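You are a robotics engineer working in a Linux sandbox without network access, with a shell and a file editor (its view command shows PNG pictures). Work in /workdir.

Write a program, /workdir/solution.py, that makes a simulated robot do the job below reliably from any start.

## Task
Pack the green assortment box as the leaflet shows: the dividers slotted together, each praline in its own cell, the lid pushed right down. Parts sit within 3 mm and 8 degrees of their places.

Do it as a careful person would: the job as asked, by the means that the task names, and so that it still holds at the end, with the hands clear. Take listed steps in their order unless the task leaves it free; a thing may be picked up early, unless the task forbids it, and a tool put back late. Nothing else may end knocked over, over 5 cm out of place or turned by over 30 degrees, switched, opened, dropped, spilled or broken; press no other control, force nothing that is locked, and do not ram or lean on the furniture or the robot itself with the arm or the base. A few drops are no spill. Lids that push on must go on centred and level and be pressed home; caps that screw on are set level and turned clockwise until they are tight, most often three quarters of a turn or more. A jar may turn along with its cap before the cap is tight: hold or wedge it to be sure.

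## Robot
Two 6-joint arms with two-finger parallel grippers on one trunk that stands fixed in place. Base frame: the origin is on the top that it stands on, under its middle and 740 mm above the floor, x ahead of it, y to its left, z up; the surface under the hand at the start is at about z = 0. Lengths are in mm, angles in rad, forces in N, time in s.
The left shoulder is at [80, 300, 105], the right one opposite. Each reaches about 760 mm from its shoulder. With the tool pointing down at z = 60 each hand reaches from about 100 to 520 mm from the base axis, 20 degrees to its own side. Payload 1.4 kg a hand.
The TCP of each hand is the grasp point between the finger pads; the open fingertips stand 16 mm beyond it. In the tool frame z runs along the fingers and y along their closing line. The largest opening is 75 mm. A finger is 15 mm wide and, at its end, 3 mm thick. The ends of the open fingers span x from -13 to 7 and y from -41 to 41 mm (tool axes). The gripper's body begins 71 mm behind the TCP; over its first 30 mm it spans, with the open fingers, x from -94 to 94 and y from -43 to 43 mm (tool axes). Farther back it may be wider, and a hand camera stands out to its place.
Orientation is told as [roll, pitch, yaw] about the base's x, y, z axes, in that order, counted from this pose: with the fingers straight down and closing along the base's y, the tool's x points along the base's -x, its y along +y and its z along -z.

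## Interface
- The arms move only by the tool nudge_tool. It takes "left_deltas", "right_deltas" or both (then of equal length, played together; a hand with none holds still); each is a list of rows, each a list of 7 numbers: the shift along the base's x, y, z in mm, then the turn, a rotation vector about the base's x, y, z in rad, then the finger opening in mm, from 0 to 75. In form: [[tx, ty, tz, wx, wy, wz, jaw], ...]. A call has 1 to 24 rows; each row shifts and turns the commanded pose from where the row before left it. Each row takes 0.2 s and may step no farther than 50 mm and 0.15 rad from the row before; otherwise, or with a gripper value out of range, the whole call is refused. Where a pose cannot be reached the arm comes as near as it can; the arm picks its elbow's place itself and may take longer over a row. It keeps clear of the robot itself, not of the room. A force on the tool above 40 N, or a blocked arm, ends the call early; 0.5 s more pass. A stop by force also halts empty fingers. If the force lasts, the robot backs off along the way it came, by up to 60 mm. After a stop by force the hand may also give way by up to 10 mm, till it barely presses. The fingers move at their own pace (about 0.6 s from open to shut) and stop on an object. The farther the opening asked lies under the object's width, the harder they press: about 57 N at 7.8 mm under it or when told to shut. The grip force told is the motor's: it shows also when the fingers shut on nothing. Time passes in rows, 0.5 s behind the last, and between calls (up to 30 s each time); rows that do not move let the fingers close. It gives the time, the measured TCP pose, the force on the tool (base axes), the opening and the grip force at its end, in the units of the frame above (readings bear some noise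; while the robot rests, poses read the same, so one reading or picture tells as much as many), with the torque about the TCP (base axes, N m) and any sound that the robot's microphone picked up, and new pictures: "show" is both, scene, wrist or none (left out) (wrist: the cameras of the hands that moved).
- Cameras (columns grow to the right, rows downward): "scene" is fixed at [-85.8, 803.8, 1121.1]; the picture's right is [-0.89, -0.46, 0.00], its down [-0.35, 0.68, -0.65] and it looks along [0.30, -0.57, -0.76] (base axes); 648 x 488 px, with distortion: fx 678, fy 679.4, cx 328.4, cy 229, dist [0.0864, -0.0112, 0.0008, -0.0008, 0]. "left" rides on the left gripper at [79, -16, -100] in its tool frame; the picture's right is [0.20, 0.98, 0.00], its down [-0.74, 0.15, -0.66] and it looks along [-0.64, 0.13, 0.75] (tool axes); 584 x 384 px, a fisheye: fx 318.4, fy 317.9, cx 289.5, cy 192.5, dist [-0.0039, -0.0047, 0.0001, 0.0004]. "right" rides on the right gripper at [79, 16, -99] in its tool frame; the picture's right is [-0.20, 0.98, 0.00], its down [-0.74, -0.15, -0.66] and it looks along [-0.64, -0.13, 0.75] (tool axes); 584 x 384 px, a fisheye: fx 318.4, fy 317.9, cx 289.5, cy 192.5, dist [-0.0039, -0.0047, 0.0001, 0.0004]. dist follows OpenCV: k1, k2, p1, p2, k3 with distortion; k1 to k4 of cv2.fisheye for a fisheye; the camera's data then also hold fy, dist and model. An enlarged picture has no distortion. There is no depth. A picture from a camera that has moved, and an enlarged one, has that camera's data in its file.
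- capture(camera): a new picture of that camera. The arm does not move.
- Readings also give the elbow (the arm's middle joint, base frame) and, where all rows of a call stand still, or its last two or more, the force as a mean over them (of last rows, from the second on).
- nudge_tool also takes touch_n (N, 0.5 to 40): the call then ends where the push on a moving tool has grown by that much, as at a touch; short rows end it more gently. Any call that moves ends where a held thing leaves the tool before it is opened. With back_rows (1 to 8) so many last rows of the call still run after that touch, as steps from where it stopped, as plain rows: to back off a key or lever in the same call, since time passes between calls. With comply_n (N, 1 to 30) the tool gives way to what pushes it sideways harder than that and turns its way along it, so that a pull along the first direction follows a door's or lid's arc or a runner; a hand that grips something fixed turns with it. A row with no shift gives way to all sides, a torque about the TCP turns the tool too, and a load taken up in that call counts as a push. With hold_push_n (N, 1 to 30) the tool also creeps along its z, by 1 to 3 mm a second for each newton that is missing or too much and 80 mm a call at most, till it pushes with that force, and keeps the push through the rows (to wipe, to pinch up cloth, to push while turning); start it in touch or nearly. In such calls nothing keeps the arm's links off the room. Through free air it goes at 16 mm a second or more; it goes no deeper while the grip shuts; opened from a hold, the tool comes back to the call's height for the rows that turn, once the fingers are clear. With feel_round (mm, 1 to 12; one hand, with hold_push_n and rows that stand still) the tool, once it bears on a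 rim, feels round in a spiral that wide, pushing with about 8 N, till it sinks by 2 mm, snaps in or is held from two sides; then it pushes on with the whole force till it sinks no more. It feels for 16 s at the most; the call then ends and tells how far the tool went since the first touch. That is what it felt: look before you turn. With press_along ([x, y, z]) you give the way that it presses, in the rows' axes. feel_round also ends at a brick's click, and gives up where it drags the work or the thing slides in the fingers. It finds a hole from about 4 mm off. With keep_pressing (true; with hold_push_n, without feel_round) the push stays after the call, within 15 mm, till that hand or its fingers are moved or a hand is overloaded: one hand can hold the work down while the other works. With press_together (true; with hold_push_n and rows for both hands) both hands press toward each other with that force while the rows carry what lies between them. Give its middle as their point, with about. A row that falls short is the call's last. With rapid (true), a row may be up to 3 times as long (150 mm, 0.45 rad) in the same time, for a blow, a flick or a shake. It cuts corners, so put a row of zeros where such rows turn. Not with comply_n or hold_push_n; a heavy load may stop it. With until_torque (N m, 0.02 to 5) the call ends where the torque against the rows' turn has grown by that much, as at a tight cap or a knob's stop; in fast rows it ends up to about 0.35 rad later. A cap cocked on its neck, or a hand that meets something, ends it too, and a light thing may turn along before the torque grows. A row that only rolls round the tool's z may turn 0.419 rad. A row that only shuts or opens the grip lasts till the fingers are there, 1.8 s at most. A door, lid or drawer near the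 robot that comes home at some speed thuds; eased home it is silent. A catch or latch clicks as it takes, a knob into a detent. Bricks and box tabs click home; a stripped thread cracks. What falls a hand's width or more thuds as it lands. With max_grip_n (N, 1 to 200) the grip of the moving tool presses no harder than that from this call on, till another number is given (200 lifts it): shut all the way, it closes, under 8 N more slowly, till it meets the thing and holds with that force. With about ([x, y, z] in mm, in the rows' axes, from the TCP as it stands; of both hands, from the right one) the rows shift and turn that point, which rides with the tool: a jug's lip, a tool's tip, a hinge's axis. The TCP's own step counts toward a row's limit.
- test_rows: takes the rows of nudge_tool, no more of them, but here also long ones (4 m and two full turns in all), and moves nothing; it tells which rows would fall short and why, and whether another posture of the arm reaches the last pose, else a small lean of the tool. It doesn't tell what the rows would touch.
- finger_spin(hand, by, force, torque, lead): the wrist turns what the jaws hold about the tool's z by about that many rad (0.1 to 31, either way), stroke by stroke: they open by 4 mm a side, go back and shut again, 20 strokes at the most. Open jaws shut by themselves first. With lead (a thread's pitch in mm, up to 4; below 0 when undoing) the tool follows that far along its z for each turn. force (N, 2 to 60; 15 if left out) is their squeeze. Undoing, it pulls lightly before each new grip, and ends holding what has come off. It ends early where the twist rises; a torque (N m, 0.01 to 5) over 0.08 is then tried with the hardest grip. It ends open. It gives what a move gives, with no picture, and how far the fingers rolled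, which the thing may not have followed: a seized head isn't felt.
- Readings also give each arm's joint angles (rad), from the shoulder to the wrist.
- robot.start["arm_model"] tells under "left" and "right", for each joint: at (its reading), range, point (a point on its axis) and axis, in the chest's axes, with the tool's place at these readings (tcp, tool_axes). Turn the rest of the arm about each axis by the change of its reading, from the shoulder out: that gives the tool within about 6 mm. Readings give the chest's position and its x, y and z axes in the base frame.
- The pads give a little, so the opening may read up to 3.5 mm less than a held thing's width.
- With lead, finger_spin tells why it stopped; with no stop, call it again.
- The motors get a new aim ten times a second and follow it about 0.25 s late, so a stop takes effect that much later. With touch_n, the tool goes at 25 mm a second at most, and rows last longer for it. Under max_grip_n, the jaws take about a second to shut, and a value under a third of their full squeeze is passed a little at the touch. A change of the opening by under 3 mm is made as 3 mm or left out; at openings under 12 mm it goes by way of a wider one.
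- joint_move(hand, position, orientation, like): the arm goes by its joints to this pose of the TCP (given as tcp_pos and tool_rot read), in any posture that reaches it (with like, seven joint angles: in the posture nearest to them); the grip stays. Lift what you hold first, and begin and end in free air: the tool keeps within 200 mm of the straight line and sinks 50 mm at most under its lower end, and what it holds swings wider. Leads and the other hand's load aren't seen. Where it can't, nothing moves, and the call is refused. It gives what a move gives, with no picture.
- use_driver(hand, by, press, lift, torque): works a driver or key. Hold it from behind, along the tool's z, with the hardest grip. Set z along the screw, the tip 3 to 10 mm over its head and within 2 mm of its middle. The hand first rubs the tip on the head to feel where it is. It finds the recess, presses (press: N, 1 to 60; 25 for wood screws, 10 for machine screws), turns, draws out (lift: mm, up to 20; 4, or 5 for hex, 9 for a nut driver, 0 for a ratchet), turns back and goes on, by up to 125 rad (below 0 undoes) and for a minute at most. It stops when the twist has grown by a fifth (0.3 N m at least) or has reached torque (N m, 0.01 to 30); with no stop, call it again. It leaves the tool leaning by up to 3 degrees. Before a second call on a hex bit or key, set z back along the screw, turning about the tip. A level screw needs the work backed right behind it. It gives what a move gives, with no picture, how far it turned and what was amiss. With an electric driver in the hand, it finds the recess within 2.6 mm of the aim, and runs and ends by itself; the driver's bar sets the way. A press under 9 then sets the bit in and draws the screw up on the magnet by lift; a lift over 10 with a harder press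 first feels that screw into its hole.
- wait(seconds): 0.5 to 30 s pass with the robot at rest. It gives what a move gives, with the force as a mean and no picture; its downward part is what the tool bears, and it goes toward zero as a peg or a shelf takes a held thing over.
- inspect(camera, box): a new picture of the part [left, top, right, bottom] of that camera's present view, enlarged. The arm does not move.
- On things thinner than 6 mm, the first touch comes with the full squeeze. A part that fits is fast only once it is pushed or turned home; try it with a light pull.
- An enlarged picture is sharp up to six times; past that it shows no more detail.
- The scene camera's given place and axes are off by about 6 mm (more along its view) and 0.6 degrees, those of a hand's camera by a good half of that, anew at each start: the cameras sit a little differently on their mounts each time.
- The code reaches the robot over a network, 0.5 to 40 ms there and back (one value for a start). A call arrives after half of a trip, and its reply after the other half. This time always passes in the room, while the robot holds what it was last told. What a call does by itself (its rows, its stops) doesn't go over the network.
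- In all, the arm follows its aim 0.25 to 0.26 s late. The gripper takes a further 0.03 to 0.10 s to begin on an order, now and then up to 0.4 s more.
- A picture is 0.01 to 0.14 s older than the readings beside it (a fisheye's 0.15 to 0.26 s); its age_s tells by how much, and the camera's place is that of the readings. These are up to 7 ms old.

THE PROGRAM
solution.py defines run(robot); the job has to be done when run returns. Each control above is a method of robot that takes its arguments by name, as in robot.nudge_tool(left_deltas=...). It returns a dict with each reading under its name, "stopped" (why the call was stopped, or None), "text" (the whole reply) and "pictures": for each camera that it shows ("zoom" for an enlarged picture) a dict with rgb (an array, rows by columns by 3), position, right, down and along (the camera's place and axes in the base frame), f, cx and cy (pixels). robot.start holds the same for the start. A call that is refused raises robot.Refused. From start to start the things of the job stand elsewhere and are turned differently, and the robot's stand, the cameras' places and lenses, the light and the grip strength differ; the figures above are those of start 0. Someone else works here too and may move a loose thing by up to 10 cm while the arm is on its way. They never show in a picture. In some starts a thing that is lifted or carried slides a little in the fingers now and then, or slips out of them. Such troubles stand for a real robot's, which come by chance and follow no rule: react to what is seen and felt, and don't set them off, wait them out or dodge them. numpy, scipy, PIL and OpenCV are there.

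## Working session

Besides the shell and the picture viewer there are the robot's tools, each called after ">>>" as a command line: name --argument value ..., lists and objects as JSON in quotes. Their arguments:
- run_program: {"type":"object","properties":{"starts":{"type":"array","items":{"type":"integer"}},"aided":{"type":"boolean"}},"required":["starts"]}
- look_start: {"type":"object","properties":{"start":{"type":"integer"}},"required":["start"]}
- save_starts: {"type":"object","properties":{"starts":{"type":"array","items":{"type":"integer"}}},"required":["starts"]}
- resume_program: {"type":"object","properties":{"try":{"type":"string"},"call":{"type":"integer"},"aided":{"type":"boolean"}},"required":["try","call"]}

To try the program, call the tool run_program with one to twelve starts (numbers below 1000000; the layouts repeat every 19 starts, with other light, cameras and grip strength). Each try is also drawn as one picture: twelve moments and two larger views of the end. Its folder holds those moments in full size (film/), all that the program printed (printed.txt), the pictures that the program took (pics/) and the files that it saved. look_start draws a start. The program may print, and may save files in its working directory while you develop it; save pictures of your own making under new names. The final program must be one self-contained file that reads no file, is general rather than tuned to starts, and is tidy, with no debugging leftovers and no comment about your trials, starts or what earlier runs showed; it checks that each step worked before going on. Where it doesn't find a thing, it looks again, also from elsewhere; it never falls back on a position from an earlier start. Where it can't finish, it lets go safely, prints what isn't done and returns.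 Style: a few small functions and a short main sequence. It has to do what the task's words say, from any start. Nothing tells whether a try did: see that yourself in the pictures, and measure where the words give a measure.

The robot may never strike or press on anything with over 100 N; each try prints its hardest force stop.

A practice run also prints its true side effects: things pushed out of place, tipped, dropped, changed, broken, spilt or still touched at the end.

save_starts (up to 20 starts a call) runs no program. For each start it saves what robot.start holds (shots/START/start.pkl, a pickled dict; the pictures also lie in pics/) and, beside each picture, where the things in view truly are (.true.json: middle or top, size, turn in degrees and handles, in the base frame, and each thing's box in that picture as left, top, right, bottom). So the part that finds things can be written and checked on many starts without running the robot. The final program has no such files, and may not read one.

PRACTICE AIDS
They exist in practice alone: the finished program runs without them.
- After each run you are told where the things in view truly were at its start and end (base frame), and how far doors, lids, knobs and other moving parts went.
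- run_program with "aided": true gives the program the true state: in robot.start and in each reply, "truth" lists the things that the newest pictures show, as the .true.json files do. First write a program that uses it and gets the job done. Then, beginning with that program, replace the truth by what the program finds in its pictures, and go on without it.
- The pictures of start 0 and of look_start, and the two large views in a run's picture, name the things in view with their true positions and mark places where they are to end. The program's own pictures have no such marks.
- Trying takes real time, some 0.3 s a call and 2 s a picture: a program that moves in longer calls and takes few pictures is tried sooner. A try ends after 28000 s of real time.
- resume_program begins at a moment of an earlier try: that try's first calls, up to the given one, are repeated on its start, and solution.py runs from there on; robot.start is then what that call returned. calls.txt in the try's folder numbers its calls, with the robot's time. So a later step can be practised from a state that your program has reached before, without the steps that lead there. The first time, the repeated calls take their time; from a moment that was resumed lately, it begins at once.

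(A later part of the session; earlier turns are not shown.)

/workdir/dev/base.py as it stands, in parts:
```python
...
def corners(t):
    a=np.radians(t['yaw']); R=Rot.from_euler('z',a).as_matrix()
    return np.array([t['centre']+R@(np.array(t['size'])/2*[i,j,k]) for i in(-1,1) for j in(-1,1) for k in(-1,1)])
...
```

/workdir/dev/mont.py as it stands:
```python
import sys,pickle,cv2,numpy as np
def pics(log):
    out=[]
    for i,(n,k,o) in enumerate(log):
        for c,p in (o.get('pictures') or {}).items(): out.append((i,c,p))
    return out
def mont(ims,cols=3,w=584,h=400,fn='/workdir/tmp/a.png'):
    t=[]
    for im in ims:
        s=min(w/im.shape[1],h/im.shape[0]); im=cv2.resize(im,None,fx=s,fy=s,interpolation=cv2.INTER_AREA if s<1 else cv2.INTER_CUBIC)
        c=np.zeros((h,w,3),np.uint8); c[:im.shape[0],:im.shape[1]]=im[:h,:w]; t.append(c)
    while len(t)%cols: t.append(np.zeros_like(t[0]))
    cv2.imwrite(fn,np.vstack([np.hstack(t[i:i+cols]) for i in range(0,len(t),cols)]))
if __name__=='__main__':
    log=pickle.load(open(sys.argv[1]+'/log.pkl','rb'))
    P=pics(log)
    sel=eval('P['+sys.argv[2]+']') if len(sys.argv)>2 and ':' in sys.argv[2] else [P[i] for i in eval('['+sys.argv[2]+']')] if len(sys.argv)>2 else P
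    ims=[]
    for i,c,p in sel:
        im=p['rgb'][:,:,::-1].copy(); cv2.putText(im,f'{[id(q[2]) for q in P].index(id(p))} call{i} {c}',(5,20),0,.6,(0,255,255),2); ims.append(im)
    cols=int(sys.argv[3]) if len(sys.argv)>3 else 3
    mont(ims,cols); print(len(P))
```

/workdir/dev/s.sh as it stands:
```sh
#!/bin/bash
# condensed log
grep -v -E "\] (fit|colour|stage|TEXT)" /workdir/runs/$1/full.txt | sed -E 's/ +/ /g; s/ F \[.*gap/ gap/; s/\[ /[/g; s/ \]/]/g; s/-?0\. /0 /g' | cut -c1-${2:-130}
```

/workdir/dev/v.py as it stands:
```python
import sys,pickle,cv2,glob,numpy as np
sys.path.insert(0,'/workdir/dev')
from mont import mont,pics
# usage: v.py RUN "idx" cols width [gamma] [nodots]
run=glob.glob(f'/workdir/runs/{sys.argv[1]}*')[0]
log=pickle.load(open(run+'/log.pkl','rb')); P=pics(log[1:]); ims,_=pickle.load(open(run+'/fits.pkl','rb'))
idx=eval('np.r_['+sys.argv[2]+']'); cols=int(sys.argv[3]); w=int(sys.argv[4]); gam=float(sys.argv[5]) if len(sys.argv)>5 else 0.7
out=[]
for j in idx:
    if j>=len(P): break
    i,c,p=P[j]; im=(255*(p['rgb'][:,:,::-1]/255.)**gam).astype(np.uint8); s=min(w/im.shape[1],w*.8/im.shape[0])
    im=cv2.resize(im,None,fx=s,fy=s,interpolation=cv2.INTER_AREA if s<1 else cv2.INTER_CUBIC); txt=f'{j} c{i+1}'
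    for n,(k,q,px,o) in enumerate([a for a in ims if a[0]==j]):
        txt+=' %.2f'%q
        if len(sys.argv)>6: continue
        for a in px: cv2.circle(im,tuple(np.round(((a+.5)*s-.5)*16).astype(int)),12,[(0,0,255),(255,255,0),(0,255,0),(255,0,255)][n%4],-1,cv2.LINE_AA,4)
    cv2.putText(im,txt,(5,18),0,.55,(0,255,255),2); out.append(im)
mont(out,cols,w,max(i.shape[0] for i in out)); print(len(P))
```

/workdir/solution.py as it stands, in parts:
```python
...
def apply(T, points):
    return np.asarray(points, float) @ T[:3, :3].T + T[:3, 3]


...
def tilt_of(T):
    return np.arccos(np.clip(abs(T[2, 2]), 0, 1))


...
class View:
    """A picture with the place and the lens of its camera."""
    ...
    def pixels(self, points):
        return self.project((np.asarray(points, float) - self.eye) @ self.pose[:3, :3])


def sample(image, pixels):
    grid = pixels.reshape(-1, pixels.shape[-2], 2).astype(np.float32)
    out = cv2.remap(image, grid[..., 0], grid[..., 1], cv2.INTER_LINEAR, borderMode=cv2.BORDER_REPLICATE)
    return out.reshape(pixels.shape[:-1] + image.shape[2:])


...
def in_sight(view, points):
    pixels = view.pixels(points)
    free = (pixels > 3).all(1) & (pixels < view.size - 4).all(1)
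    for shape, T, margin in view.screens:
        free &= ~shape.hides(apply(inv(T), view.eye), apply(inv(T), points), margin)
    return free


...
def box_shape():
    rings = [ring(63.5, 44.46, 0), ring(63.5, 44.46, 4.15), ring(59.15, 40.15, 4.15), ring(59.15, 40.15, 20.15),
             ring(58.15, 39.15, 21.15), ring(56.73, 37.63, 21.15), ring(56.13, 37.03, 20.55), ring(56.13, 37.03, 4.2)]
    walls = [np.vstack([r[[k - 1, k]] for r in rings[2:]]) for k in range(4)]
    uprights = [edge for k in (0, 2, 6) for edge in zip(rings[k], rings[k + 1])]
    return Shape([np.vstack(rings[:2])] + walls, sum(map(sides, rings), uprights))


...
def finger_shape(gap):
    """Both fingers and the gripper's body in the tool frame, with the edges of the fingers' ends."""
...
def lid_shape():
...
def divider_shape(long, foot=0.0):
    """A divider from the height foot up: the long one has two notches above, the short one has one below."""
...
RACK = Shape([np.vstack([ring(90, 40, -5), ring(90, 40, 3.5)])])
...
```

>>> run_program --starts '[0,1,3,4]' --aided true

```text
start 0: the program ran to its end; ended at 543 s after 383 calls; force stops 0; side effects: wj short0 is still touched; picture: runs/020_start0/film.png
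truly, at the start (base frame, mm): assortment box middle [309.0, -24.0, 11.0], turned -22.0 degrees; long divider middle [286.0, 320.0, 14.0], turned -85.0 degrees; short divider middle [206.0, 313.0, 14.0], turned -85.0 degrees; short divider middle [246.0, 316.0, 14.0], turned -85.0 degrees; dark praline middle [339.0, -233.0, 16.0], turned -62.0 degrees; white praline middle [273.0, -173.0, 16.0], turned -130.0 degrees; raspberry praline middle [338.0, -293.0, 16.0], turned -45.0 degrees; pistachio praline middle [272.0, -293.0, 16.0], turned -96.0 degrees; orange praline middle [339.0, -173.0, 16.0], turned -79.0 degrees; violet praline middle [273.0, -233.0, 16.0], turned -113.0 degrees; assortment box lid middle [366.0, 378.0, 33.0], turned 8.0 degrees; praline tray middle [306.0, -233.0, 4.0], turned -90.0 degrees; divider rack middle [281.0, 319.0, 5.0], turned -85.0 degrees; leaflet middle [569.0, -24.0, 133.0], turned -100.0 degrees
truly, at the end (base frame, mm): assortment box middle [200.0, -22.0, 11.0], turned -21.0 degrees; long divider middle [200.0, -22.0, 13.0], turned 159.0 degrees; short divider middle [253.0, 274.0, 108.0], turned 0.0 degrees; short divider middle [245.0, 317.0, 14.0], turned -86.0 degrees; dark praline middle [339.0, -233.0, 16.0], turned -62.0 degrees; white praline middle [273.0, -173.0, 16.0], turned -130.0 degrees; raspberry praline middle [338.0, -293.0, 16.0], turned -45.0 degrees; pistachio praline middle [272.0, -293.0, 16.0], turned -96.0 degrees; orange praline middle [339.0, -173.0, 16.0], turned -79.0 degrees; violet praline middle [273.0, -233.0, 16.0], turned -113.0 degrees; assortment box lid middle [366.0, 378.0, 33.0], turned 8.0 degrees; divider rack middle [280.0, 319.0, 5.0], turned -86.0 degrees; praline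 tray middle [306.0, -233.0, 4.0], turned -90.0 degrees; leaflet middle [569.0, -24.0, 133.0], turned -100.0 degrees
-54.8  50.1]
[254] RETRY the cameras don't show the short divider over the box [214.  -46.2  71.7]
[273] RETRY the cameras don't show the short divider over the box [214.6 -47.   71.7]
[292] RETRY the cameras don't show the short divider over the box [212.5 -46.7  73.2]
[311] RETRY the cameras don't show the short divider over the box [214.6 -47.7  72.6]
[337] RETRY the cameras don't show the short divider over the box [210.  -57.1  65.8]
[375] RETRY the cameras don't show the short divider over the box [206.4 -58.3  56.6]
Stopped, since the short divider does not get into its place. Not done:

start 1: the program ran to its end; ended at 842 s after 800 calls; force stops 0; side effects: none; picture: runs/020_start1/film.png
truly, at the start (base frame, mm): assortment box middle [268.0, 1.0, 11.0], turned 126.0 degrees; long divider middle [311.0, 286.0, 14.0], turned -106.0 degrees; short divider middle [234.0, 308.0, 14.0], turned -106.0 degrees; short divider middle [273.0, 297.0, 14.0], turned -106.0 degrees; dark praline middle [327.0, -233.0, 16.0], turned -72.0 degrees; white praline middle [272.0, -163.0, 16.0], turned -140.0 degrees; raspberry praline middle [316.0, -292.0, 16.0], turned -55.0 degrees; pistachio praline middle [251.0, -281.0, 16.0], turned -106.0 degrees; orange praline middle [337.0, -174.0, 16.0], turned -89.0 degrees; violet praline middle [262.0, -222.0, 16.0], turned -123.0 degrees; assortment box lid middle [425.0, 353.0, 32.0], turned 76.0 degrees; divider rack middle [306.0, 287.0, 5.0], turned -106.0 degrees; praline tray middle [294.0, -227.0, 4.0], turned -100.0 degrees; leaflet middle [546.0, -66.0, 133.0], turned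 -82.0 degrees; wall rack middle [141.0, 270.0, -182.0], turned -90.0 degrees; roof rack middle [141.0, -270.0, -182.0], turned -90.0 degrees
truly, at the end (base frame, mm): assortment box middle [266.0, 3.0, 11.0], turned 126.0 degrees; long divider middle [267.0, 3.0, 13.0], turned 126.0 degrees; short divider middle [278.0, -13.0, 13.0], turned -144.0 degrees; short divider middle [255.0, 18.0, 13.0], turned -144.0 degrees; dark praline middle [274.0, -39.0, 16.0], turned 127.0 degrees; white praline middle [250.0, -9.0, 16.0], turned -54.0 degrees; raspberry praline middle [228.0, 23.0, 16.0], turned 124.0 degrees; pistachio praline middle [305.0, -18.0, 16.0], turned -54.0 degrees; orange praline middle [282.0, 14.0, 16.0], turned -55.0 degrees; violet praline middle [260.0, 44.0, 16.0], turned -54.0 degrees; assortment box lid middle [266.0, 3.0, 29.0], turned -54.0 degrees; divider rack middle [306.0, 287.0, 5.0], turned -106.0 degrees; praline tray middle [294.0, -227.0, 4.0], turned -100.0 degrees; leaflet middle [546.0, -66.0, 133.0], turned -82.0 degrees; wall rack middle [141.0, 270.0, -182.0], turned -90.0 degrees; roof rack middle [141.0, -270.0, -182.0], turned -90.0 degrees
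Done: the box is packed.

start 3: the program ran to its end; ended at 117 s after 90 calls; force stops 0; side effects: wj short0 is still touched; picture: runs/020_start3/film.png
truly, at the start (base frame, mm): assortment box middle [278.0, -2.0, 11.0], turned -70.0 degrees; long divider middle [283.0, 239.0, 14.0], turned -73.0 degrees; short divider middle [206.0, 217.0, 14.0], turned -73.0 degrees; short divider middle [245.0, 228.0, 14.0], turned -73.0 degrees; dark praline middle [333.0, -239.0, 16.0], turned -68.0 degrees; white praline middle [273.0, -173.0, 16.0], turned -136.0 degrees; raspberry praline middle [327.0, -299.0, 16.0], turned -51.0 degrees; pistachio praline middle [261.0, -293.0, 16.0], turned -102.0 degrees; orange praline middle [339.0, -180.0, 16.0], turned -85.0 degrees; violet praline middle [268.0, -233.0, 16.0], turned -119.0 degrees; assortment box lid middle [342.0, 257.0, 35.0], turned -73.0 degrees; praline tray middle [300.0, -236.0, 4.0], turned -96.0 degrees; divider rack middle [278.0, 238.0, 5.0], turned -73.0 degrees; leaflet middle [524.0, -21.0, 133.0], turned -90.0 degrees; roof rack middle [141.0, -270.0, -182.0], turned -90.0 degrees
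truly, at the end (base frame, mm): assortment box middle [278.0, -2.0, 11.0], turned -70.0 degrees; long divider middle [331.0, 43.0, 30.0], turned -70.0 degrees; short divider middle [249.0, 270.0, 121.0], turned 0.0 degrees; short divider middle [294.0, 30.0, 37.0], turned -70.0 degrees; dark praline middle [333.0, -239.0, 16.0], turned -68.0 degrees; white praline middle [273.0, -173.0, 16.0], turned -136.0 degrees; raspberry praline middle [327.0, -299.0, 16.0], turned -51.0 degrees; pistachio praline middle [261.0, -293.0, 16.0], turned -102.0 degrees; orange praline middle [339.0, -180.0, 16.0], turned -85.0 degrees; violet praline middle [268.0, -233.0, 16.0], turned -119.0 degrees; assortment box lid middle [404.0, 72.0, 39.0], turned -76.0 degrees; praline tray middle [300.0, -236.0, 4.0], turned -96.0 degrees; divider rack middle [324.0, 40.0, 23.0], turned -70.0 degrees; roof rack middle [141.0, -270.0, -182.0], turned -90.0 degrees; leaflet middle [550.0, -29.0, 133.0], turned -93.0 degrees
[50] RETRY the cameras don't show the long divider over the box [278.1   1.9  84.3]
Stopped, since the box is nowhere to be seen. Not done:

start 4: the program ran to its end; ended at 1065 s after 904 calls; force stops 0; side effects: wj short1 is still touched; picture: runs/020_start4/film.png
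truly, at the start (base frame, mm): assortment box middle [229.0, -77.0, 11.0], turned -7.0 degrees; long divider middle [311.0, 195.0, 14.0], turned -90.0 degrees; short divider middle [231.0, 195.0, 14.0], turned -90.0 degrees; short divider middle [271.0, 195.0, 14.0], turned -90.0 degrees; dark praline middle [339.0, -295.0, 16.0], turned -62.0 degrees; white praline middle [273.0, -235.0, 16.0], turned -130.0 degrees; raspberry praline middle [339.0, -355.0, 16.0], turned -45.0 degrees; pistachio praline middle [273.0, -355.0, 16.0], turned -96.0 degrees; orange praline middle [339.0, -235.0, 16.0], turned -79.0 degrees; violet praline middle [273.0, -295.0, 16.0], turned -113.0 degrees; assortment box lid middle [372.0, 195.0, 35.0], turned -90.0 degrees; praline tray middle [306.0, -295.0, 4.0], turned -90.0 degrees; divider rack middle [306.0, 195.0, 5.0], turned -90.0 degrees; leaflet middle [557.0, -134.0, 133.0], turned -78.0 degrees
truly, at the end (base frame, mm): assortment box middle [206.0, -21.0, 11.0], turned -6.0 degrees; long divider middle [205.0, -20.0, 13.0], turned -6.0 degrees; short divider middle [224.0, -22.0, 13.0], turned -96.0 degrees; short divider middle [289.0, 267.0, 124.0], turned -2.0 degrees; dark praline middle [339.0, -295.0, 16.0], turned -62.0 degrees; white praline middle [273.0, -235.0, 16.0], turned -130.0 degrees; raspberry praline middle [339.0, -355.0, 16.0], turned -45.0 degrees; pistachio praline middle [273.0, -355.0, 16.0], turned -96.0 degrees; orange praline middle [339.0, -235.0, 16.0], turned -79.0 degrees; violet praline middle [273.0, -295.0, 16.0], turned -113.0 degrees; assortment box lid middle [374.0, 195.0, 35.0], turned -90.0 degrees; praline tray middle [306.0, -295.0, 4.0], turned -90.0 degrees; divider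 rack middle [309.0, 195.0, 5.0], turned -90.0 degrees; leaflet middle [557.0, -134.0, 133.0], turned -78.0 degrees
  1.   36.6]
[731] RETRY the cameras don't show the short divider over the box [186.9 -16.3  68.7]
[750] RETRY the cameras don't show the short divider over the box [187.2 -16.8  67.1]
[802] RETRY the cameras don't show the short divider over the box [192.5   2.5  36.1]
[839] RETRY the cameras don't show the short divider over the box [193.3   2.   35.8]
[857] RETRY the cameras don't show the short divider over the box [188.4 -16.7  65.6]
[897] RETRY the cameras don't show the short divider over the box [192.8   2.5  35.3]
Stopped, since the short divider does not get into its place. Not done:
```

```bash
cd /workdir; python3 -c "
import pickle,numpy as np
L=pickle.load(open('runs/020_start3/log.pkl','rb'))
for i in list(range(36,51)):
    n,k,o=L[i]; s='left'
    print(i,n[:5],o.get(s+'_tcp_pos'),o.get(s+'_tool_rot'),o.get(s+'_contact_force'),o.get(s+'_finger_gap'),o.get(s+'_grasp_force'),[ (t['centre'],t['yaw'],t['tilt']) for t in o.get('truth',[]) if t['name'] in ('long divider','divider rack')])
" | sed 's/\.0\b//g'; dev/s.sh 020_start3 150 | head -12;  dev/s.sh 020_start0 120 | sed -n '/STEP short/,$p' | head -30
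```

```text
36 nudge [213, 201.3, 26.1] [0.245, 0, -1.302] [-1.1, -2.7, 6] 12.9 0.1 [([283, 239, 14], -73, 0), ([278, 238, 5], -73, 0)]
37 nudge [213, 201.2, 26] [0.245, 0.002, -1.302] [-4.1, 0.9, 8] 12.9 0.3 [([283, 239, 14], -73, 0), ([278, 238, 5], -73, 0)]
38 nudge [212.9, 201, 25.9] [0.242, 0.003, -1.309] [-2.7, 1.5, 11.8] 12.9 0 [([283, 239, 14], -73, 0), ([279, 238, 5], -73, 0)]
39 nudge [213.2, 201.3, 25.9] [0.242, 0.005, -1.309] [-3, 0.5, 10.1] 12.9 0.1 [([283, 239, 14], -73, 0), ([279, 238, 5], -73, 0)]
40 nudge [213.2, 201.2, 25.9] [0.242, 0.005, -1.311] [-5.5, 1.7, 8.4] 12.9 0 [([283, 239, 14], -73, 0), ([279, 238, 5], -73, 0)]
41 nudge [213.4, 201.3, 25.9] [0.242, 0.007, -1.311] [-6.3, 0.7, 10.2] 12.9 0 [([283, 239, 14], -73, 0), ([279, 238, 5], -73, 0)]
42 nudge [213.4, 201.3, 25.9] [0.241, 0.009, -1.311] [-3.4, 0.3, 10.3] 12.9 0.1 [([284, 239, 14], -74, 0), ([279, 238, 5], -74, 0)]
43 nudge [213.1, 201, 25.8] [0.243, 0.01, -1.314] [-1.6, 1.2, 12.2] 12.9 0.1 [([284, 239, 14], -74, 0), ([279, 238, 5], -74, 0)]
44 nudge [213, 200.4, 25.7] [0.245, 0.012, -1.318] [-2.6, 2.9, 12.6] 12.9 0 [([284, 239, 14], -74, 0), ([279, 238, 5], -74, 0)]
45 nudge [213.1, 200.5, 25.7] [0.245, 0.012, -1.318] [-1.4, 1.1, 11.9] 12.9 0 [([284, 239, 14], -74, 0), ([279, 238, 5], -74, 0)]
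46 nudge [212.1, 200.2, 25.2] [0.239, 0.011, -1.314] [-1, 2.4, 6.4] 1.9 19.5 [([288, 240, 14], -74, 0), ([283, 239, 5], -74, 0)]
47 nudge [209.6, 200.4, 28.6] [0.229, 0.007, -1.311] [-0.3, 0.6, -4.4] 1.9 19.3 [([286, 239, 15], -75, 1), ([281, 238, 7], -75, 1)]
48 nudge [206.7, 198.8, 56.7] [0.21, -0.002, -1.315] [0.2, 1.8, -4.4] 2.6 22.5 [([283, 237, 32], -75, 13), ([276, 235, 24], -75, 8)]
49 nudge [278.1, 1.9, 84.3] [-0.059, 0.014, -1.234] [-0.8, -0.7, 0.5] 1.5 18.4 [([331, 43, 30], -70, 21), ([324, 40, 23], -70, 9)]
50 inspe None None None None None [([331, 43, 30], -70, 21), ([324, 40, 23], -70, 9)]
[4] STEP long divider
[46] gripped long divider gap 1.9 F 19.5 held err [-0.4 2.1 -9.5 0.1 0.8 0.9]
[50] in box None held [-0.4 -2.1 34. 0.1 -0.8 -0.9] gap 1.5
[50] RETRY the cameras don't show the long divider over the box [278.1 1.9 84.3]
[64] STOPPED None ["right hand out of reach, approached as far as the arm can: row 7 (row 7: the arm would meet the robot's body; short by 25.0 mm and
Stopped, since the box is nowhere to be seen. Not done:
[106] STEP short divider
[129] gripped short divider gap 1.3 F 24.3 held err [0.7 0.4 -1.3 0.2 0 0.1]
[134] in box [2.8 3.7 48.4 -0.4 2.3 -1.1] held [17.3 0 24.1 0 -2.7 0.1] gap 1.7
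[147] in box None held [17.3 0 24.1 0 -2.7 0.1] gap 1.7
[147] RETRY the cameras don't show the short divider over the box [209.1 -58.5 48.5]
[170] in box [8.4 1.1 42.5 0.4 -0.6 0.1] held [16.8 0.1 24.6 -0.3 -4.1 0.3] gap 1.7
[178] in box None held [16.8 0.1 24.6 -0.3 -4.1 0.3] gap 1.7
[178] RETRY the cameras don't show the short divider over the box [209.4 -55.3 48.3]
[197] in box [8.2 -1. 44.1 0 1.5 0.7] held [16.5 0.1 26.8 -0.3 -6.2 0.1] gap 1.7
[204] in box None held [16.5 0.1 26.8 -0.3 -6.2 0.1] gap 1.7
[204] RETRY the cameras don't show the short divider over the box [209.5 -55.8 49.2]
[223] in box [9.5 0 39.3 0.6 0.3 0.5] held [16.1 0.1 28.9 -0.4 -7.7 0.1] gap 1.3
[235] in box None held [16.1 0.1 28.9 -0.4 -7.7 0.1] gap 1.3
[235] RETRY the cameras don't show the short divider over the box [208.7 -54.8 50.1]
[254] in box None held [16.1 0.1 28.9 -0.4 -7.7 0.1] gap 1.3
[254] RETRY the cameras don't show the short divider over the box [214. -46.2 71.7]
[273] in box None held [16.1 0.1 28.9 -0.4 -7.7 0.1] gap 1.3
[273] RETRY the cameras don't show the short divider over the box [214.6 -47. 71.7]
[292] in box None held [16.1 0.1 28.9 -0.4 -7.7 0.1] gap 1.0
[292] RETRY the cameras don't show the short divider over the box [212.5 -46.7 73.2]
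[311] in box None held [16.1 0.1 28.9 -0.4 -7.7 0.1] gap 1.0
[311] RETRY the cameras don't show the short divider over the box [214.6 -47.7 72.6]
[330] in box [10.7 -0.2 36.9 -0.1 2.5 1.7] held [15.1 -0.4 33.5 -0.7 -11.4 -0.9] gap 1.0
[332] STOPPED None ['left hand out of reach, approached as far as the arm can: row 1 (row 1: the arm would meet the othe
[334] STOPPED None ['left hand out of reach, approached as far as the arm can: row 1 (row 1: the arm would meet the othe
[337] in box None held [15.1 -0.4 33.5 -0.7 -11.4 -0.9] gap 1.0
[337] RETRY the cameras don't show the short divider over the box [210 -57.1 65.8]
[360] in box [3. -4.5 38.1 -0.5 6.7 -0.1] held [12.3 0 38.4 -0.4 -18.8 0.1] gap 1.0
[375] in box None held [12.3 0 38.4 -0.4 -18.8 0.1] gap 1.0
[375] RETRY the cameras don't show the short divider over the box [206.4 -58.3 56.6]
```

```bash
cd /workdir && sed -E 's/ +/ /g' runs/020_start3/full.txt | grep fit | sed -n '3,10p' | cut -c1-130; sed -E 's/ +/ /g' runs/020_start0/full.txt | grep -E "^\[(13[0-9]|14[0-9]|17[0-9])\]" | cut -c1-130;  sed -E 's/ +/ /g' runs/020_start4/full.txt | grep -B4 RETRY | head -12 | cut -c1-130
```

```text
[10] fit 692 [3] q 0.70 (0.55 0.85) tries 2 d [-2.4 0.6 -0.8 2.6 -0.8 -2. ] at [276. 3. -1.]
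[13] fit 692 [4] q 0.79 (0.70 0.88) tries 2 d [-1.5 7.8 3.5 -2.5 -0.1 2.3] at [269. -1. 3.]
[17] fit 248 [6] q 0.31 (0.30 0.33) tries 10 d [-4.9 -1.6 -1.9 0.2 -2. -1.2] at [204. 208. 3.]
[19] fit 248 [7] q 0.69 (0.65 0.73) tries 10 d [-2.9 -3.8 -8.1 -7.8 -1. -1.5] at [212. 197. -3.]
[21] fit 248 [8] q 0.59 (0.60 0.58) tries 2 d [ 3. -6.2 -5.6 -6.2 1.6 -0.5] at [217. 202. -8.]
[28] fit 248 [9] q 0.57 (0.53 0.61) tries 2 d [-0.1 -1.9 -0.5 -0. 0.1 -0.6] at [219. 202. -8.]
[50] fit 692 [10] q 0.17 (0.12 0.23) tries 10 d [-2.1 -0.5 -2.5 3. 1.2 -1. ] at [-2. -0. -3.]
[66] fit 692 [14] q 0.14 (0.12 0.17) tries 10 d [1.6 3.6 1.9 0.7 1.8 0.4] at [ 7. 12. 2.]
[133] fit 692 [31] q 0.79 (0.60 0.97) tries 2 d [-2. 2.5 -1.4 0.5 -0.3 0.2] at [-2. 2. -1.]
[134] fit 692 [32] q 0.77 (0.60 0.94) tries 2 d [-0.4 0.2 -0.8 0.1 0. -0. ] at [-0. 0. -1.]
[134] fit 152 [31, 32] q 0.59 (0.60 0.59) tries 2 d [-1.5 -0.4 1.7 -0.2 2.7 -0.2] at [-15. -3. 53.]
[134] in box [ 2.8 3.7 48.4 -0.4 2.3 -1.1] held [17.3 -0. 24.1 -0. -2.7 0.1] F [-1.4, 5.3, -1.1] gap 1.7
[134] stage 0 5.23 30.42
[146] fit 692 [33] q 0.81 (0.65 0.98) tries 2 d [ 0.8 -2. -0. -0.1 -0. 0. ] at [ 1. -2. -0.]
[147] fit 692 [34] q 0.69 (0.57 0.80) tries 2 d [-0.2 -0.6 -0.1 0.1 -0. 0.3] at [-0. -1. -0.]
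[147] fit 152 [33, 34] q 0.43 (0.48 0.38) tries 10 d [-0.2 -0.1 0.1 -0.4 0.4 -0.1] at [-21. 4. 24.]
[147] in box None held [17.3 -0. 24.1 -0. -2.7 0.1] F [0.1, -2.2, 0.4] gap 1.7
[147] RETRY the cameras don't show the short divider over the box [209.1 -58.5 48.5]
[170] fit 692 [41] q 0.79 (0.63 0.95) tries 2 d [-0.2 0. -0.1 0. 0. -0. ] at [-0. 0. -0.]
[170] fit 152 [40, 41] q 0.53 (0.54 0.52) tries 2 d [-0.4 -0.1 -0.6 -0.3 1.4 -0.3] at [-18. -8. 47.]
[170] in box [ 8.4 1.1 42.5 0.4 -0.6 0.1] held [16.8 0.1 24.6 -0.3 -4.1 0.3] F [-1.6, 4.4, -2.0] gap 1.7
[170] stage 0 8.43 23.32
[177] fit 692 [42] q 0.81 (0.65 0.98) tries 2 d [ 1. -0.6 0.2 -0. -0.1 0. ] at [ 1. -1. 0.]
[178] fit 692 [43] q 0.77 (0.65 0.89) tries 2 d [-0.1 -0. 0.1 -0.1 0.1 -0.1] at [-0. -0. 0.]
[178] fit 152 [42, 43] q 0.44 (0.46 0.41) tries 10 d [ 0.3 0. 0.7 -0.1 -1.3 0.2] at [-20. 0. 24.]
[178] in box None held [16.8 0.1 24.6 -0.3 -4.1 0.3] F [1.2, -0.1, -0.3] gap 1.7
[178] RETRY the cameras don't show the short divider over the box [209.4 -55.3 48.3]
[240] fit 692 [59] q 0.75 (0.60 0.90) tries 2 d [-0.2 0.2 -0.1 -0.1 0.1 0. ] at [-0. 0. -0.]
[241] fit 692 [60] q 0.79 (0.68 0.90) tries 2 d [-0.1 -0. -0.1 -0. 0. -0. ] at [-0. -0. -0.]
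[241] fit 152 [59, 60] q 0.44 (0.50 0.37) tries 10 d [-0.1 0.1 0.1 0.5 0.1 0. ] at [-19. -0. 11.]
[241] in box None held [-15.5 0. 22.7 0.2 1. -0.1] F [0.5, -1.3, -0.2] gap 1.6
[241] RETRY the cameras don't show the short divider over the box [229.5 -16.5 36. ]
--
[288] fit 692 [74] q 0.78 (0.62 0.95) tries 2 d [-0.3 0.2 0.1 0.1 0. 0.2] at [-0. 0. 0.]
[289] fit 692 [75] q 0.78 (0.64 0.92) tries 2 d [-0.3 -0.6 -0.1 0. 0.1 0.1] at [-0. -1. -0.]
[289] fit 152 [74, 75] q 0.37 (0.42 0.31) tries 10 d [-0. 0. 0.2 -0. 0.1 0.1] at [-19. 0. 5.]
[289] in box None held [-16.2 0.1 22.9 -0.4 0.1 0.3] F [-0.2, -1.9, 0.0] gap 1.6
[289] RETRY the cameras don't show the short divider over the box [229. -15.6 30.6]
--
```

```bash
cd /workdir && python3 dev/v.py 020_start3 "6,7,8,9" 4 380 && cp tmp/a.png tmp/b.png && cat dev/z.py | head -15 && python3 dev/z.py 020_start0 "33,34" 2 380 && cp tmp/a.png tmp/c.png && python3 dev/z.py 020_start4 "74,75" 2 380 && python3 -c "
import cv2,numpy as np
b,c,a=[cv2.imread('tmp/%s.png'%n) for n in 'bca']
h=max(c.shape[0],a.shape[0]); pad=lambda i,h,w:np.pad(i,((0,h-i.shape[0]),(0,w-i.shape[1]),(0,0)))
r=np.hstack([pad(c,h,760),pad(a,h,760)]); cv2.imwrite('tmp/a.png',np.vstack([pad(b,b.shape[0],1520),r]))"
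```

```text
26
import sys,pickle,cv2,glob,numpy as np
sys.path.insert(0,'/workdir/dev')
from mont import mont,pics
# usage: z.py RUN "idx" cols width [gamma] : crops round the last fit in each picture, plain and dotted
run=glob.glob(f'/workdir/runs/{sys.argv[1]}*')[0]
log=pickle.load(open(run+'/log.pkl','rb')); P=pics(log[1:]); ims,_=pickle.load(open(run+'/fits.pkl','rb'))
idx=eval('np.r_['+sys.argv[2]+']'); cols=int(sys.argv[3]); w=int(sys.argv[4]); gam=float(sys.argv[5]) if len(sys.argv)>5 else 0.7
out=[]
for j in idx:
    i,c,p=P[j]; im=(255*(p['rgb'][:,:,::-1]/255.)**gam).astype(np.uint8); k,q,px,o=[a for a in ims if a[0]==j][-1]
    m=(px.min(0)+px.max(0))/2; s=w/(np.ptp(px,axis=0).max()*1.3); M=np.float32([[s,0,w/2-s*m[0]],[0,s,w/2-s*m[1]]])
    im=cv2.warpAffine(im,M,(w,w),flags=cv2.INTER_CUBIC)
    for a,b in zip(px,o): cv2.circle(im,tuple(np.round(((a-m)*s+w/2)*16).astype(int)),20,(0,0,255) if b else (255,255,0),-1,cv2.LINE_AA,4)
    cv2.putText(im,f'{j} c{i+1} {q:.2f}',(5,18),0,.55,(0,255,255),2); out.append(im)
mont(out,cols,w,w)
```

View /workdir/tmp/a.png

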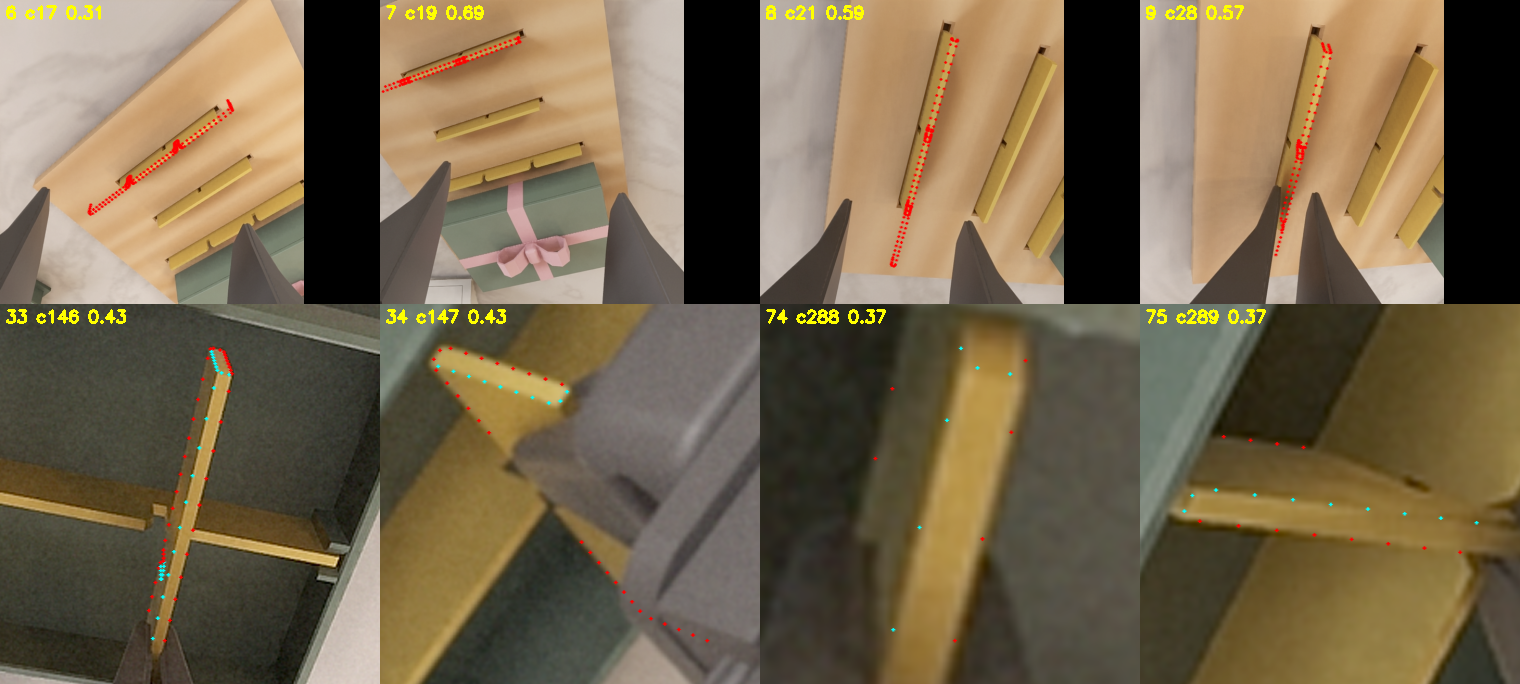

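```bash
cd /workdir && ls -la --time-style=full-iso runs/020_start*/full.txt | cut -c41-51,66-; dev/s.sh 020_start1 110 | grep -E "FINAL|RETRY|STOP" | cut -c1-70; cat > dev/t16.py <<'E'
import pickle,sys,time,glob; sys.path.insert(0,'/workdir'); sys.path.insert(0,'/workdir/dev')
import solution as S
from solution import *
from mont import pics
shapes={len(s.points):s for s in [box_shape(),lid_shape(),divider_shape(True),divider_shape(False),finger_shape(75),RACK]}
for run in sorted(glob.glob('runs/019*')+glob.glob('runs/020*')+glob.glob('runs/017*')):
    L=pickle.load(open(f'{run}/log.pkl','rb')); P=pics(L[1:]); _,F=pickle.load(open(f'{run}/fits.pkl','rb')); k=0
    for n,guess,T,q,vs in F:
        if n in (248,152) and len(vs)==1 and q>0.4 and abs(T[1,3])>100:
            i=P[vs[0][0]][0]; prev=[x for x in L[:i+1] if x[0]=='nudge_tool'][-1][2]
            if prev['left_finger_gap']<70: continue
            v=View(P[vs[0][0]][2]); v.pose=vs[0][1]; v.screens=[(shapes[k],t,m) for k,t,m in vs[0][2] if k in shapes]
            h=shapes[n].corners[:,0].max()
            pts=apply(T,np.outer(np.array([-.92,-.8,-.6,-.2,0,.2,.6,.8,.92])*h,[1,0,0])+[0,0,17])
            t=np.log(sample(v.soft,v.pixels(pts))+.03)@shapes[n].tint
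            print(run[5:],n,round(q,2),(t-np.median(t)).round(2),in_sight(v,pts).astype(int).sum(),'tilt',round(np.degrees(tilt_of(T))))
E
python3 dev/t16.py | sed -E 's/ +/ /g'
```

```text
1 14:47:32.0 runs/020_start0/full.txt
1 14:52:52.0 runs/020_start1/full.txt
1 14:37:25.0 runs/020_start3/full.txt
1 15:02:20.0 runs/020_start4/full.txt
[91] FINAL long divider [0.4 0.2 -0.1 -0.2 -0.1 -0.] held [0.8 0 25.5 
[171] FINAL short divider [0.8 0.1 0 -0.2 0 -0.2] held [-13.6 0.3 22.6
[237] FINAL short divider [-0.6 -0.1 -0.1 -1.4 0 -0.5] held [-15.9 0.2
[307] FINAL raspberry praline [0.1 0.5 0.3 0.6 0.6 -2.6] held [-1.5 0.
[362] FINAL white praline [0.2 0.9 -0.2 0 0 0.6] held [-0.6 -0.5 29.4 
[420] FINAL dark praline [3.2 -0.8 -0.2 -0.3 -0.5 0.2] held [-3.4 -0.7
[423] FINAL dark praline [3.2 -0.8 -0.2 -0.4 -0.6 0.2] held [-3.4 -0.7
[429] FINAL dark praline [2.8 -0.7 -0.2 0 0.4 0.2] held [-3.4 -0.7 32.
[455] FINAL dark praline [0 0.8 -0.2 -0.4 -0.4 0.9] held [0.2 0.4 33.7
[512] FINAL pistachio praline [-1.7 1.7 -0.4 0.4 0.4 -2.2] held [-0.6 
[515] FINAL pistachio praline [-1.8 1.7 -0.3 0.4 0.6 -2.2] held [-0.6 
[521] FINAL pistachio praline [-1.3 1.5 -0.3 0.1 -0.4 -2.1] held [-0.6
[543] FINAL pistachio praline [-0.9 0.5 -0.4 0.2 0.1 -0.] held [0.3 0.
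[593] FINAL orange praline [0.2 0 -0.3 0 0 -0.6] held [-0.1 0.5 29.3 -
[651] FINAL violet praline [-2.1 0.8 0.2 -0.1 -0.1 1.1] held [-3.1 -0.
[654] FINAL violet praline [-2.1 0.9 0.2 0 -0.1 1.2] held [-3.1 -0.7 3
[662] FINAL violet praline [-2.2 0.9 0.2 0 -0.1 1.2] held [-3.1 -0.7 3
[684] FINAL violet praline [-0.4 0.3 0.2 -0.2 -0.1 0.3] held [1.2 -0.2
[687] FINAL raspberry praline [0.2 0.1 0.3 0.4 0.6 -2.5] held [1.2 -0.
[690] FINAL white praline [0.5 0.7 -0.3 -0.1 -0.2 0.3] held [1.2 -0.2 
[693] FINAL dark praline [0 0.8 -0.2 -0.4 -0.4 0.9] held [1.2 -0.2 35.
[696] FINAL pistachio praline [-0.9 0.2 -0.3 0 0.2 -0.1] held [1.2 -0.
[699] FINAL orange praline [0.3 0 -0.3 -0.2 0 -0.5] held [1.2 -0.2 35.
[798] FINAL lid [-0.6 -0.6 0.2 -0.2 -0.2 0.] held [1. 0.1 51. 0 -0.6 -
017_start3 248 0.71 [-0.02 -0. 0. -0.01 -0.01 0. 0.02 0.03 0.04] 9 tilt 2
017_start3 152 0.86 [-0.03 -0.01 0. -0. 0. -0.01 0. 0.02 0. ] 9 tilt 3
017_start3 152 0.75 [-0.02 -0.02 -0.01 0.01 0. -0.01 0.01 0.01 0.01] 9 tilt 2
017_start5 152 0.78 [-0.02 0.01 0.02 0. 0.01 -0.01 0.02 -0. -0.02] 9 tilt 3
017_start5 152 0.75 [ 0.02 0.02 -0.02 -0. -0.01 -0.01 0.02 0. 0. ] 9 tilt 3
019_start0 248 0.71 [ 0.01 -0.01 0.01 0.02 0. 0.01 -0. -0.03 -0.02] 9 tilt 1
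019_start0 152 0.87 [-0.02 -0.03 -0.01 0.01 0.03 0. 0.03 -0.01 0.01] 9 tilt 1
019_start0 152 0.91 [-0.01 -0.01 0. 0.01 0.02 0.01 0.03 -0. -0.01] 9 tilt 1
019_start1 248 0.64 [ 0. -0.01 -0.01 0. -0.01 0.01 -0. 0. 0.01] 9 tilt 4
019_start1 152 0.8 [-0.02 -0. 0. 0.01 -0.01 0.02 -0.01 0. 0. ] 9 tilt 4
019_start1 152 0.82 [ 0. -0.01 -0. -0.01 -0.01 0. 0.01 0. 0. ] 9 tilt 3
019_start3 248 0.41 [-0.44 -0.44 -0.44 -0.01 0. 0.02 0.03 0.04 0.03] 9 tilt 2
019_start3 248 0.71 [-0. 0. 0.01 -0.02 -0.03 -0. 0.02 0.04 0.02] 9 tilt 2
019_start3 152 0.71 [-0.01 -0. 0. 0. -0. 0.01 0. 0. -0.01] 9 tilt 2
019_start3 152 0.74 [-0.01 -0.01 -0.01 -0.01 0.01 0. 0. 0.01 0.01] 9 tilt 2
019_start4 248 0.44 [-0.01 0. 0. 0.04 0.05 0.04 -0.37 -0.38 -0.36] 9 tilt 1
019_start4 248 0.42 [-0. 0. 0.01 0.04 0.05 0.03 -0.36 -0.37 -0.37] 9 tilt 1
019_start4 248 0.77 [-0.02 -0.01 0.01 -0.01 -0.02 0. 0.02 0.02 0.03] 9 tilt 3
020_start0 248 0.77 [ 0.03 0. -0.03 -0.01 0.01 0.02 -0.04 -0.05 0.01] 9 tilt 0
020_start0 152 0.83 [-0.02 -0.03 0.03 0.03 0.01 0.02 -0.02 0. -0. ] 9 tilt 1
020_start1 248 0.64 [-0. -0. -0.01 0. -0. 0. 0.01 0.01 0. ] 9 tilt 4
020_start1 152 0.81 [-0.01 -0.01 0. -0.01 0.01 0. 0.01 -0. 0.01] 9 tilt 4
020_start1 152 0.8 [-0. 0.01 0. -0.01 -0. -0.01 0.02 0.01 0.01] 9 tilt 3
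020_start3 248 0.69 [-0.46 -0.45 -0.45 0. -0. 0.02 0.03 0.05 0.04] 7 tilt 8
020_start4 248 0.77 [-0.02 -0.01 0. -0. -0.03 0.02 0.02 0.03 0.02] 9 tilt 2
020_start4 152 0.8 [-0.01 -0.01 -0.01 0. 0.01 0.01 -0. 0. 0.01] 9 tilt 1
020_start4 152 0.86 [-0.03 -0.02 0. -0.01 0.01 -0. 0. 0. 0.04] 9 tilt 2
```

```bash
cd /workdir && sed -E 's/ +/ /g' runs/020_start1/full.txt | awk -F'[][]' '($2>=386 && $2<=421) || ($2>=622 && $2<=651)' | grep -v -E "stage|fit 692" | cut -c1-112; python3 -c "
import pickle,numpy as np
L=pickle.load(open('runs/020_start1/log.pkl','rb'))
for i in list(range(408,420)):
    n,k,o=L[i]; s='right'
    print(i,n[:5],o.get(s+'_tcp_pos'),o.get(s+'_finger_gap'),[ (t['centre'],t['yaw'],t['tilt']) for t in o.get('truth',[]) if t['name'] in ('dark praline','assortment box')])
" | sed 's/\.0\b//g'
```

```text
[390] fit 274 [99, 100] q 0.70 (0.75 0.65) tries 2 d [-0.4 -0. -0.2 -0.4 -0. 1.1] at [-39. 21. 46.]
[390] in box [ 1. -1.8 41.3 -0.4 -0.2 0.4] held [-0.7 0.6 29.8 -0.3 -0.1 -1. ] F [-1.1, -2.4, -1.1] gap 22.3
[396] fit 274 [101, 102] q 0.71 (0.76 0.65) tries 2 d [-0.1 0.1 -0.1 0.1 0.2 0. ] at [-38. 20. 24.]
[396] in box [ 0.2 -0.6 19.7 -0.2 0.1 0.1] held [-0.8 0.5 29.9 -0.2 -0.3 -1. ] F [1.5, 1.4, -1.0] gap 22.3
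[405] fit 274 [103, 104] q 0.73 (0.82 0.63) tries 2 d [ 0.4 -0. 0.1 0.1 -0.6 -0.3] at [-39. 20. 8.]
[405] in box [ 1.3 -1.4 4.1 -0.1 -0.7 -0.2] held [-0.5 0.5 29.8 -0.1 0.3 -0.7] F [1.1, -0.6, -1.6] gap 22.3
[409] fit 274 [105, 106] q 0.66 (0.78 0.55) tries 6 d [-3. 1.3 -2.9 0.6 2.3 -0.1] at [-34. 18. 6.]
[409] in box [-4. 1. 1.6 0.7 2.3 -0. ] held [-3.5 -0.7 32.7 0.5 -2. -0.6] F [2.2, 3.7, 0.6] gap 22.3
[414] fit 274 [107, 108] q 0.79 (0.83 0.75) tries 2 d [ 0.1 0. 0.1 0.1 -0.2 0. ] at [-38. 19. 6.]
[414] in box [-0.1 0.3 1.9 0.1 -0.1 0.2] held [-3.4 -0.7 32.7 0.6 -1.9 -0.6] F [0.5, 0.4, -1.1] gap 22.3
[420] fit 274 [109, 110] q 0.79 (0.87 0.72) tries 2 d [ 3.2 -0.8 -0.2 -0.3 -0.5 0.2] at [-41. 20. 4.]
[420] FINAL dark praline [ 3.2 -0.8 -0.2 -0.3 -0.5 0.2] held [-3.4 -0.7 32.7 0.6 -1.9 -0.6] F [-2.0, -2.6, -2.7]
[628] fit 354 [165, 166] q 0.83 (0.85 0.81) tries 2 d [-0.2 0. 0.1 0.2 0.2 -0.4] at [ 38. -20. 25.]
[628] in box [-0.2 -0.5 20.7 0. 0.2 -0.4] held [-0.1 0.4 31.2 -0.2 -0.8 1.2] F [0.8, 0.3, -0.5] gap 21.1
[639] fit 354 [167, 168] q 0.76 (0.83 0.68) tries 2 d [ 1.8 -0.7 -1.9 -0.3 -1.4 0.3] at [ 42. -19. 5.]
[639] in box [ 3.7 -0.4 0.4 -0.3 -1.3 0.6] held [-2. -0.3 33. 0.1 -2.2 0.9] F [-3.5, -5.3, -2.9] gap 21.1
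[645] fit 354 [169, 170] q 0.62 (0.79 0.45) tries 2 d [ 1.1 -0.3 -1.4 -0.2 -0.6 0.2] at [ 39. -19. 3.]
[645] in box [ 1.1 0. -1.4 0. -0.6 0.4] held [-3.1 -0.7 34.3 0.3 -2.8 0.7] F [0.7, 2.2, -0.7] gap 21.1
[651] fit 354 [171, 172] q 0.90 (0.91 0.90) tries 2 d [-2.1 0.8 0.2 -0.1 -0.1 1.1] at [ 36. -18. 4.]
[651] FINAL violet praline [-2.1 0.8 0.2 -0.1 -0.1 1.1] held [-3.1 -0.7 34.3 0.3 -2.8 0.7] F [0.7, 0.8, -1.1] ga
408 inspe None None [([268, 3, 11], 126, 0), ([274, -38, 20], 127, 0)]
409 inspe None None [([268, 3, 11], 126, 0), ([274, -38, 20], 127, 0)]
410 nudge [273.8, -41.6, 40.1] 22.3 [([268, 3, 11], 126, 0), ([272, -39, 20], 127, 1)]
411 nudge [276.6, -44.1, 40.8] 22.3 [([268, 3, 11], 126, 0), ([275, -41, 21], 127, 2)]
412 nudge [276.4, -43.2, 40.4] 22.3 [([268, 3, 11], 126, 0), ([276, -40, 21], 127, 2)]
413 inspe None None [([268, 3, 11], 126, 0), ([276, -40, 21], 127, 2)]
414 inspe None None [([268, 3, 11], 126, 0), ([276, -40, 21], 127, 2)]
415 nudge [276.9, -43.4, 40.4] 32.2 [([268, 3, 11], 126, 0), ([276, -41, 16], 126, 0)]
416 nudge [276.7, -43.7, 45.6] 32.2 [([268, 3, 11], 126, 0), ([276, -41, 16], 126, 0)]
417 nudge [277.2, -41.2, 67.2] 32.2 [([268, 3, 11], 126, 0), ([276, -41, 16], 126, 0)]
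418 nudge [275.2, -42.6, 79.4] 75 [([268, 3, 11], 126, 0), ([276, -41, 16], 126, 0)]
419 inspe None None [([268, 3, 11], 126, 0), ([276, -41, 16], 126, 0)]
```

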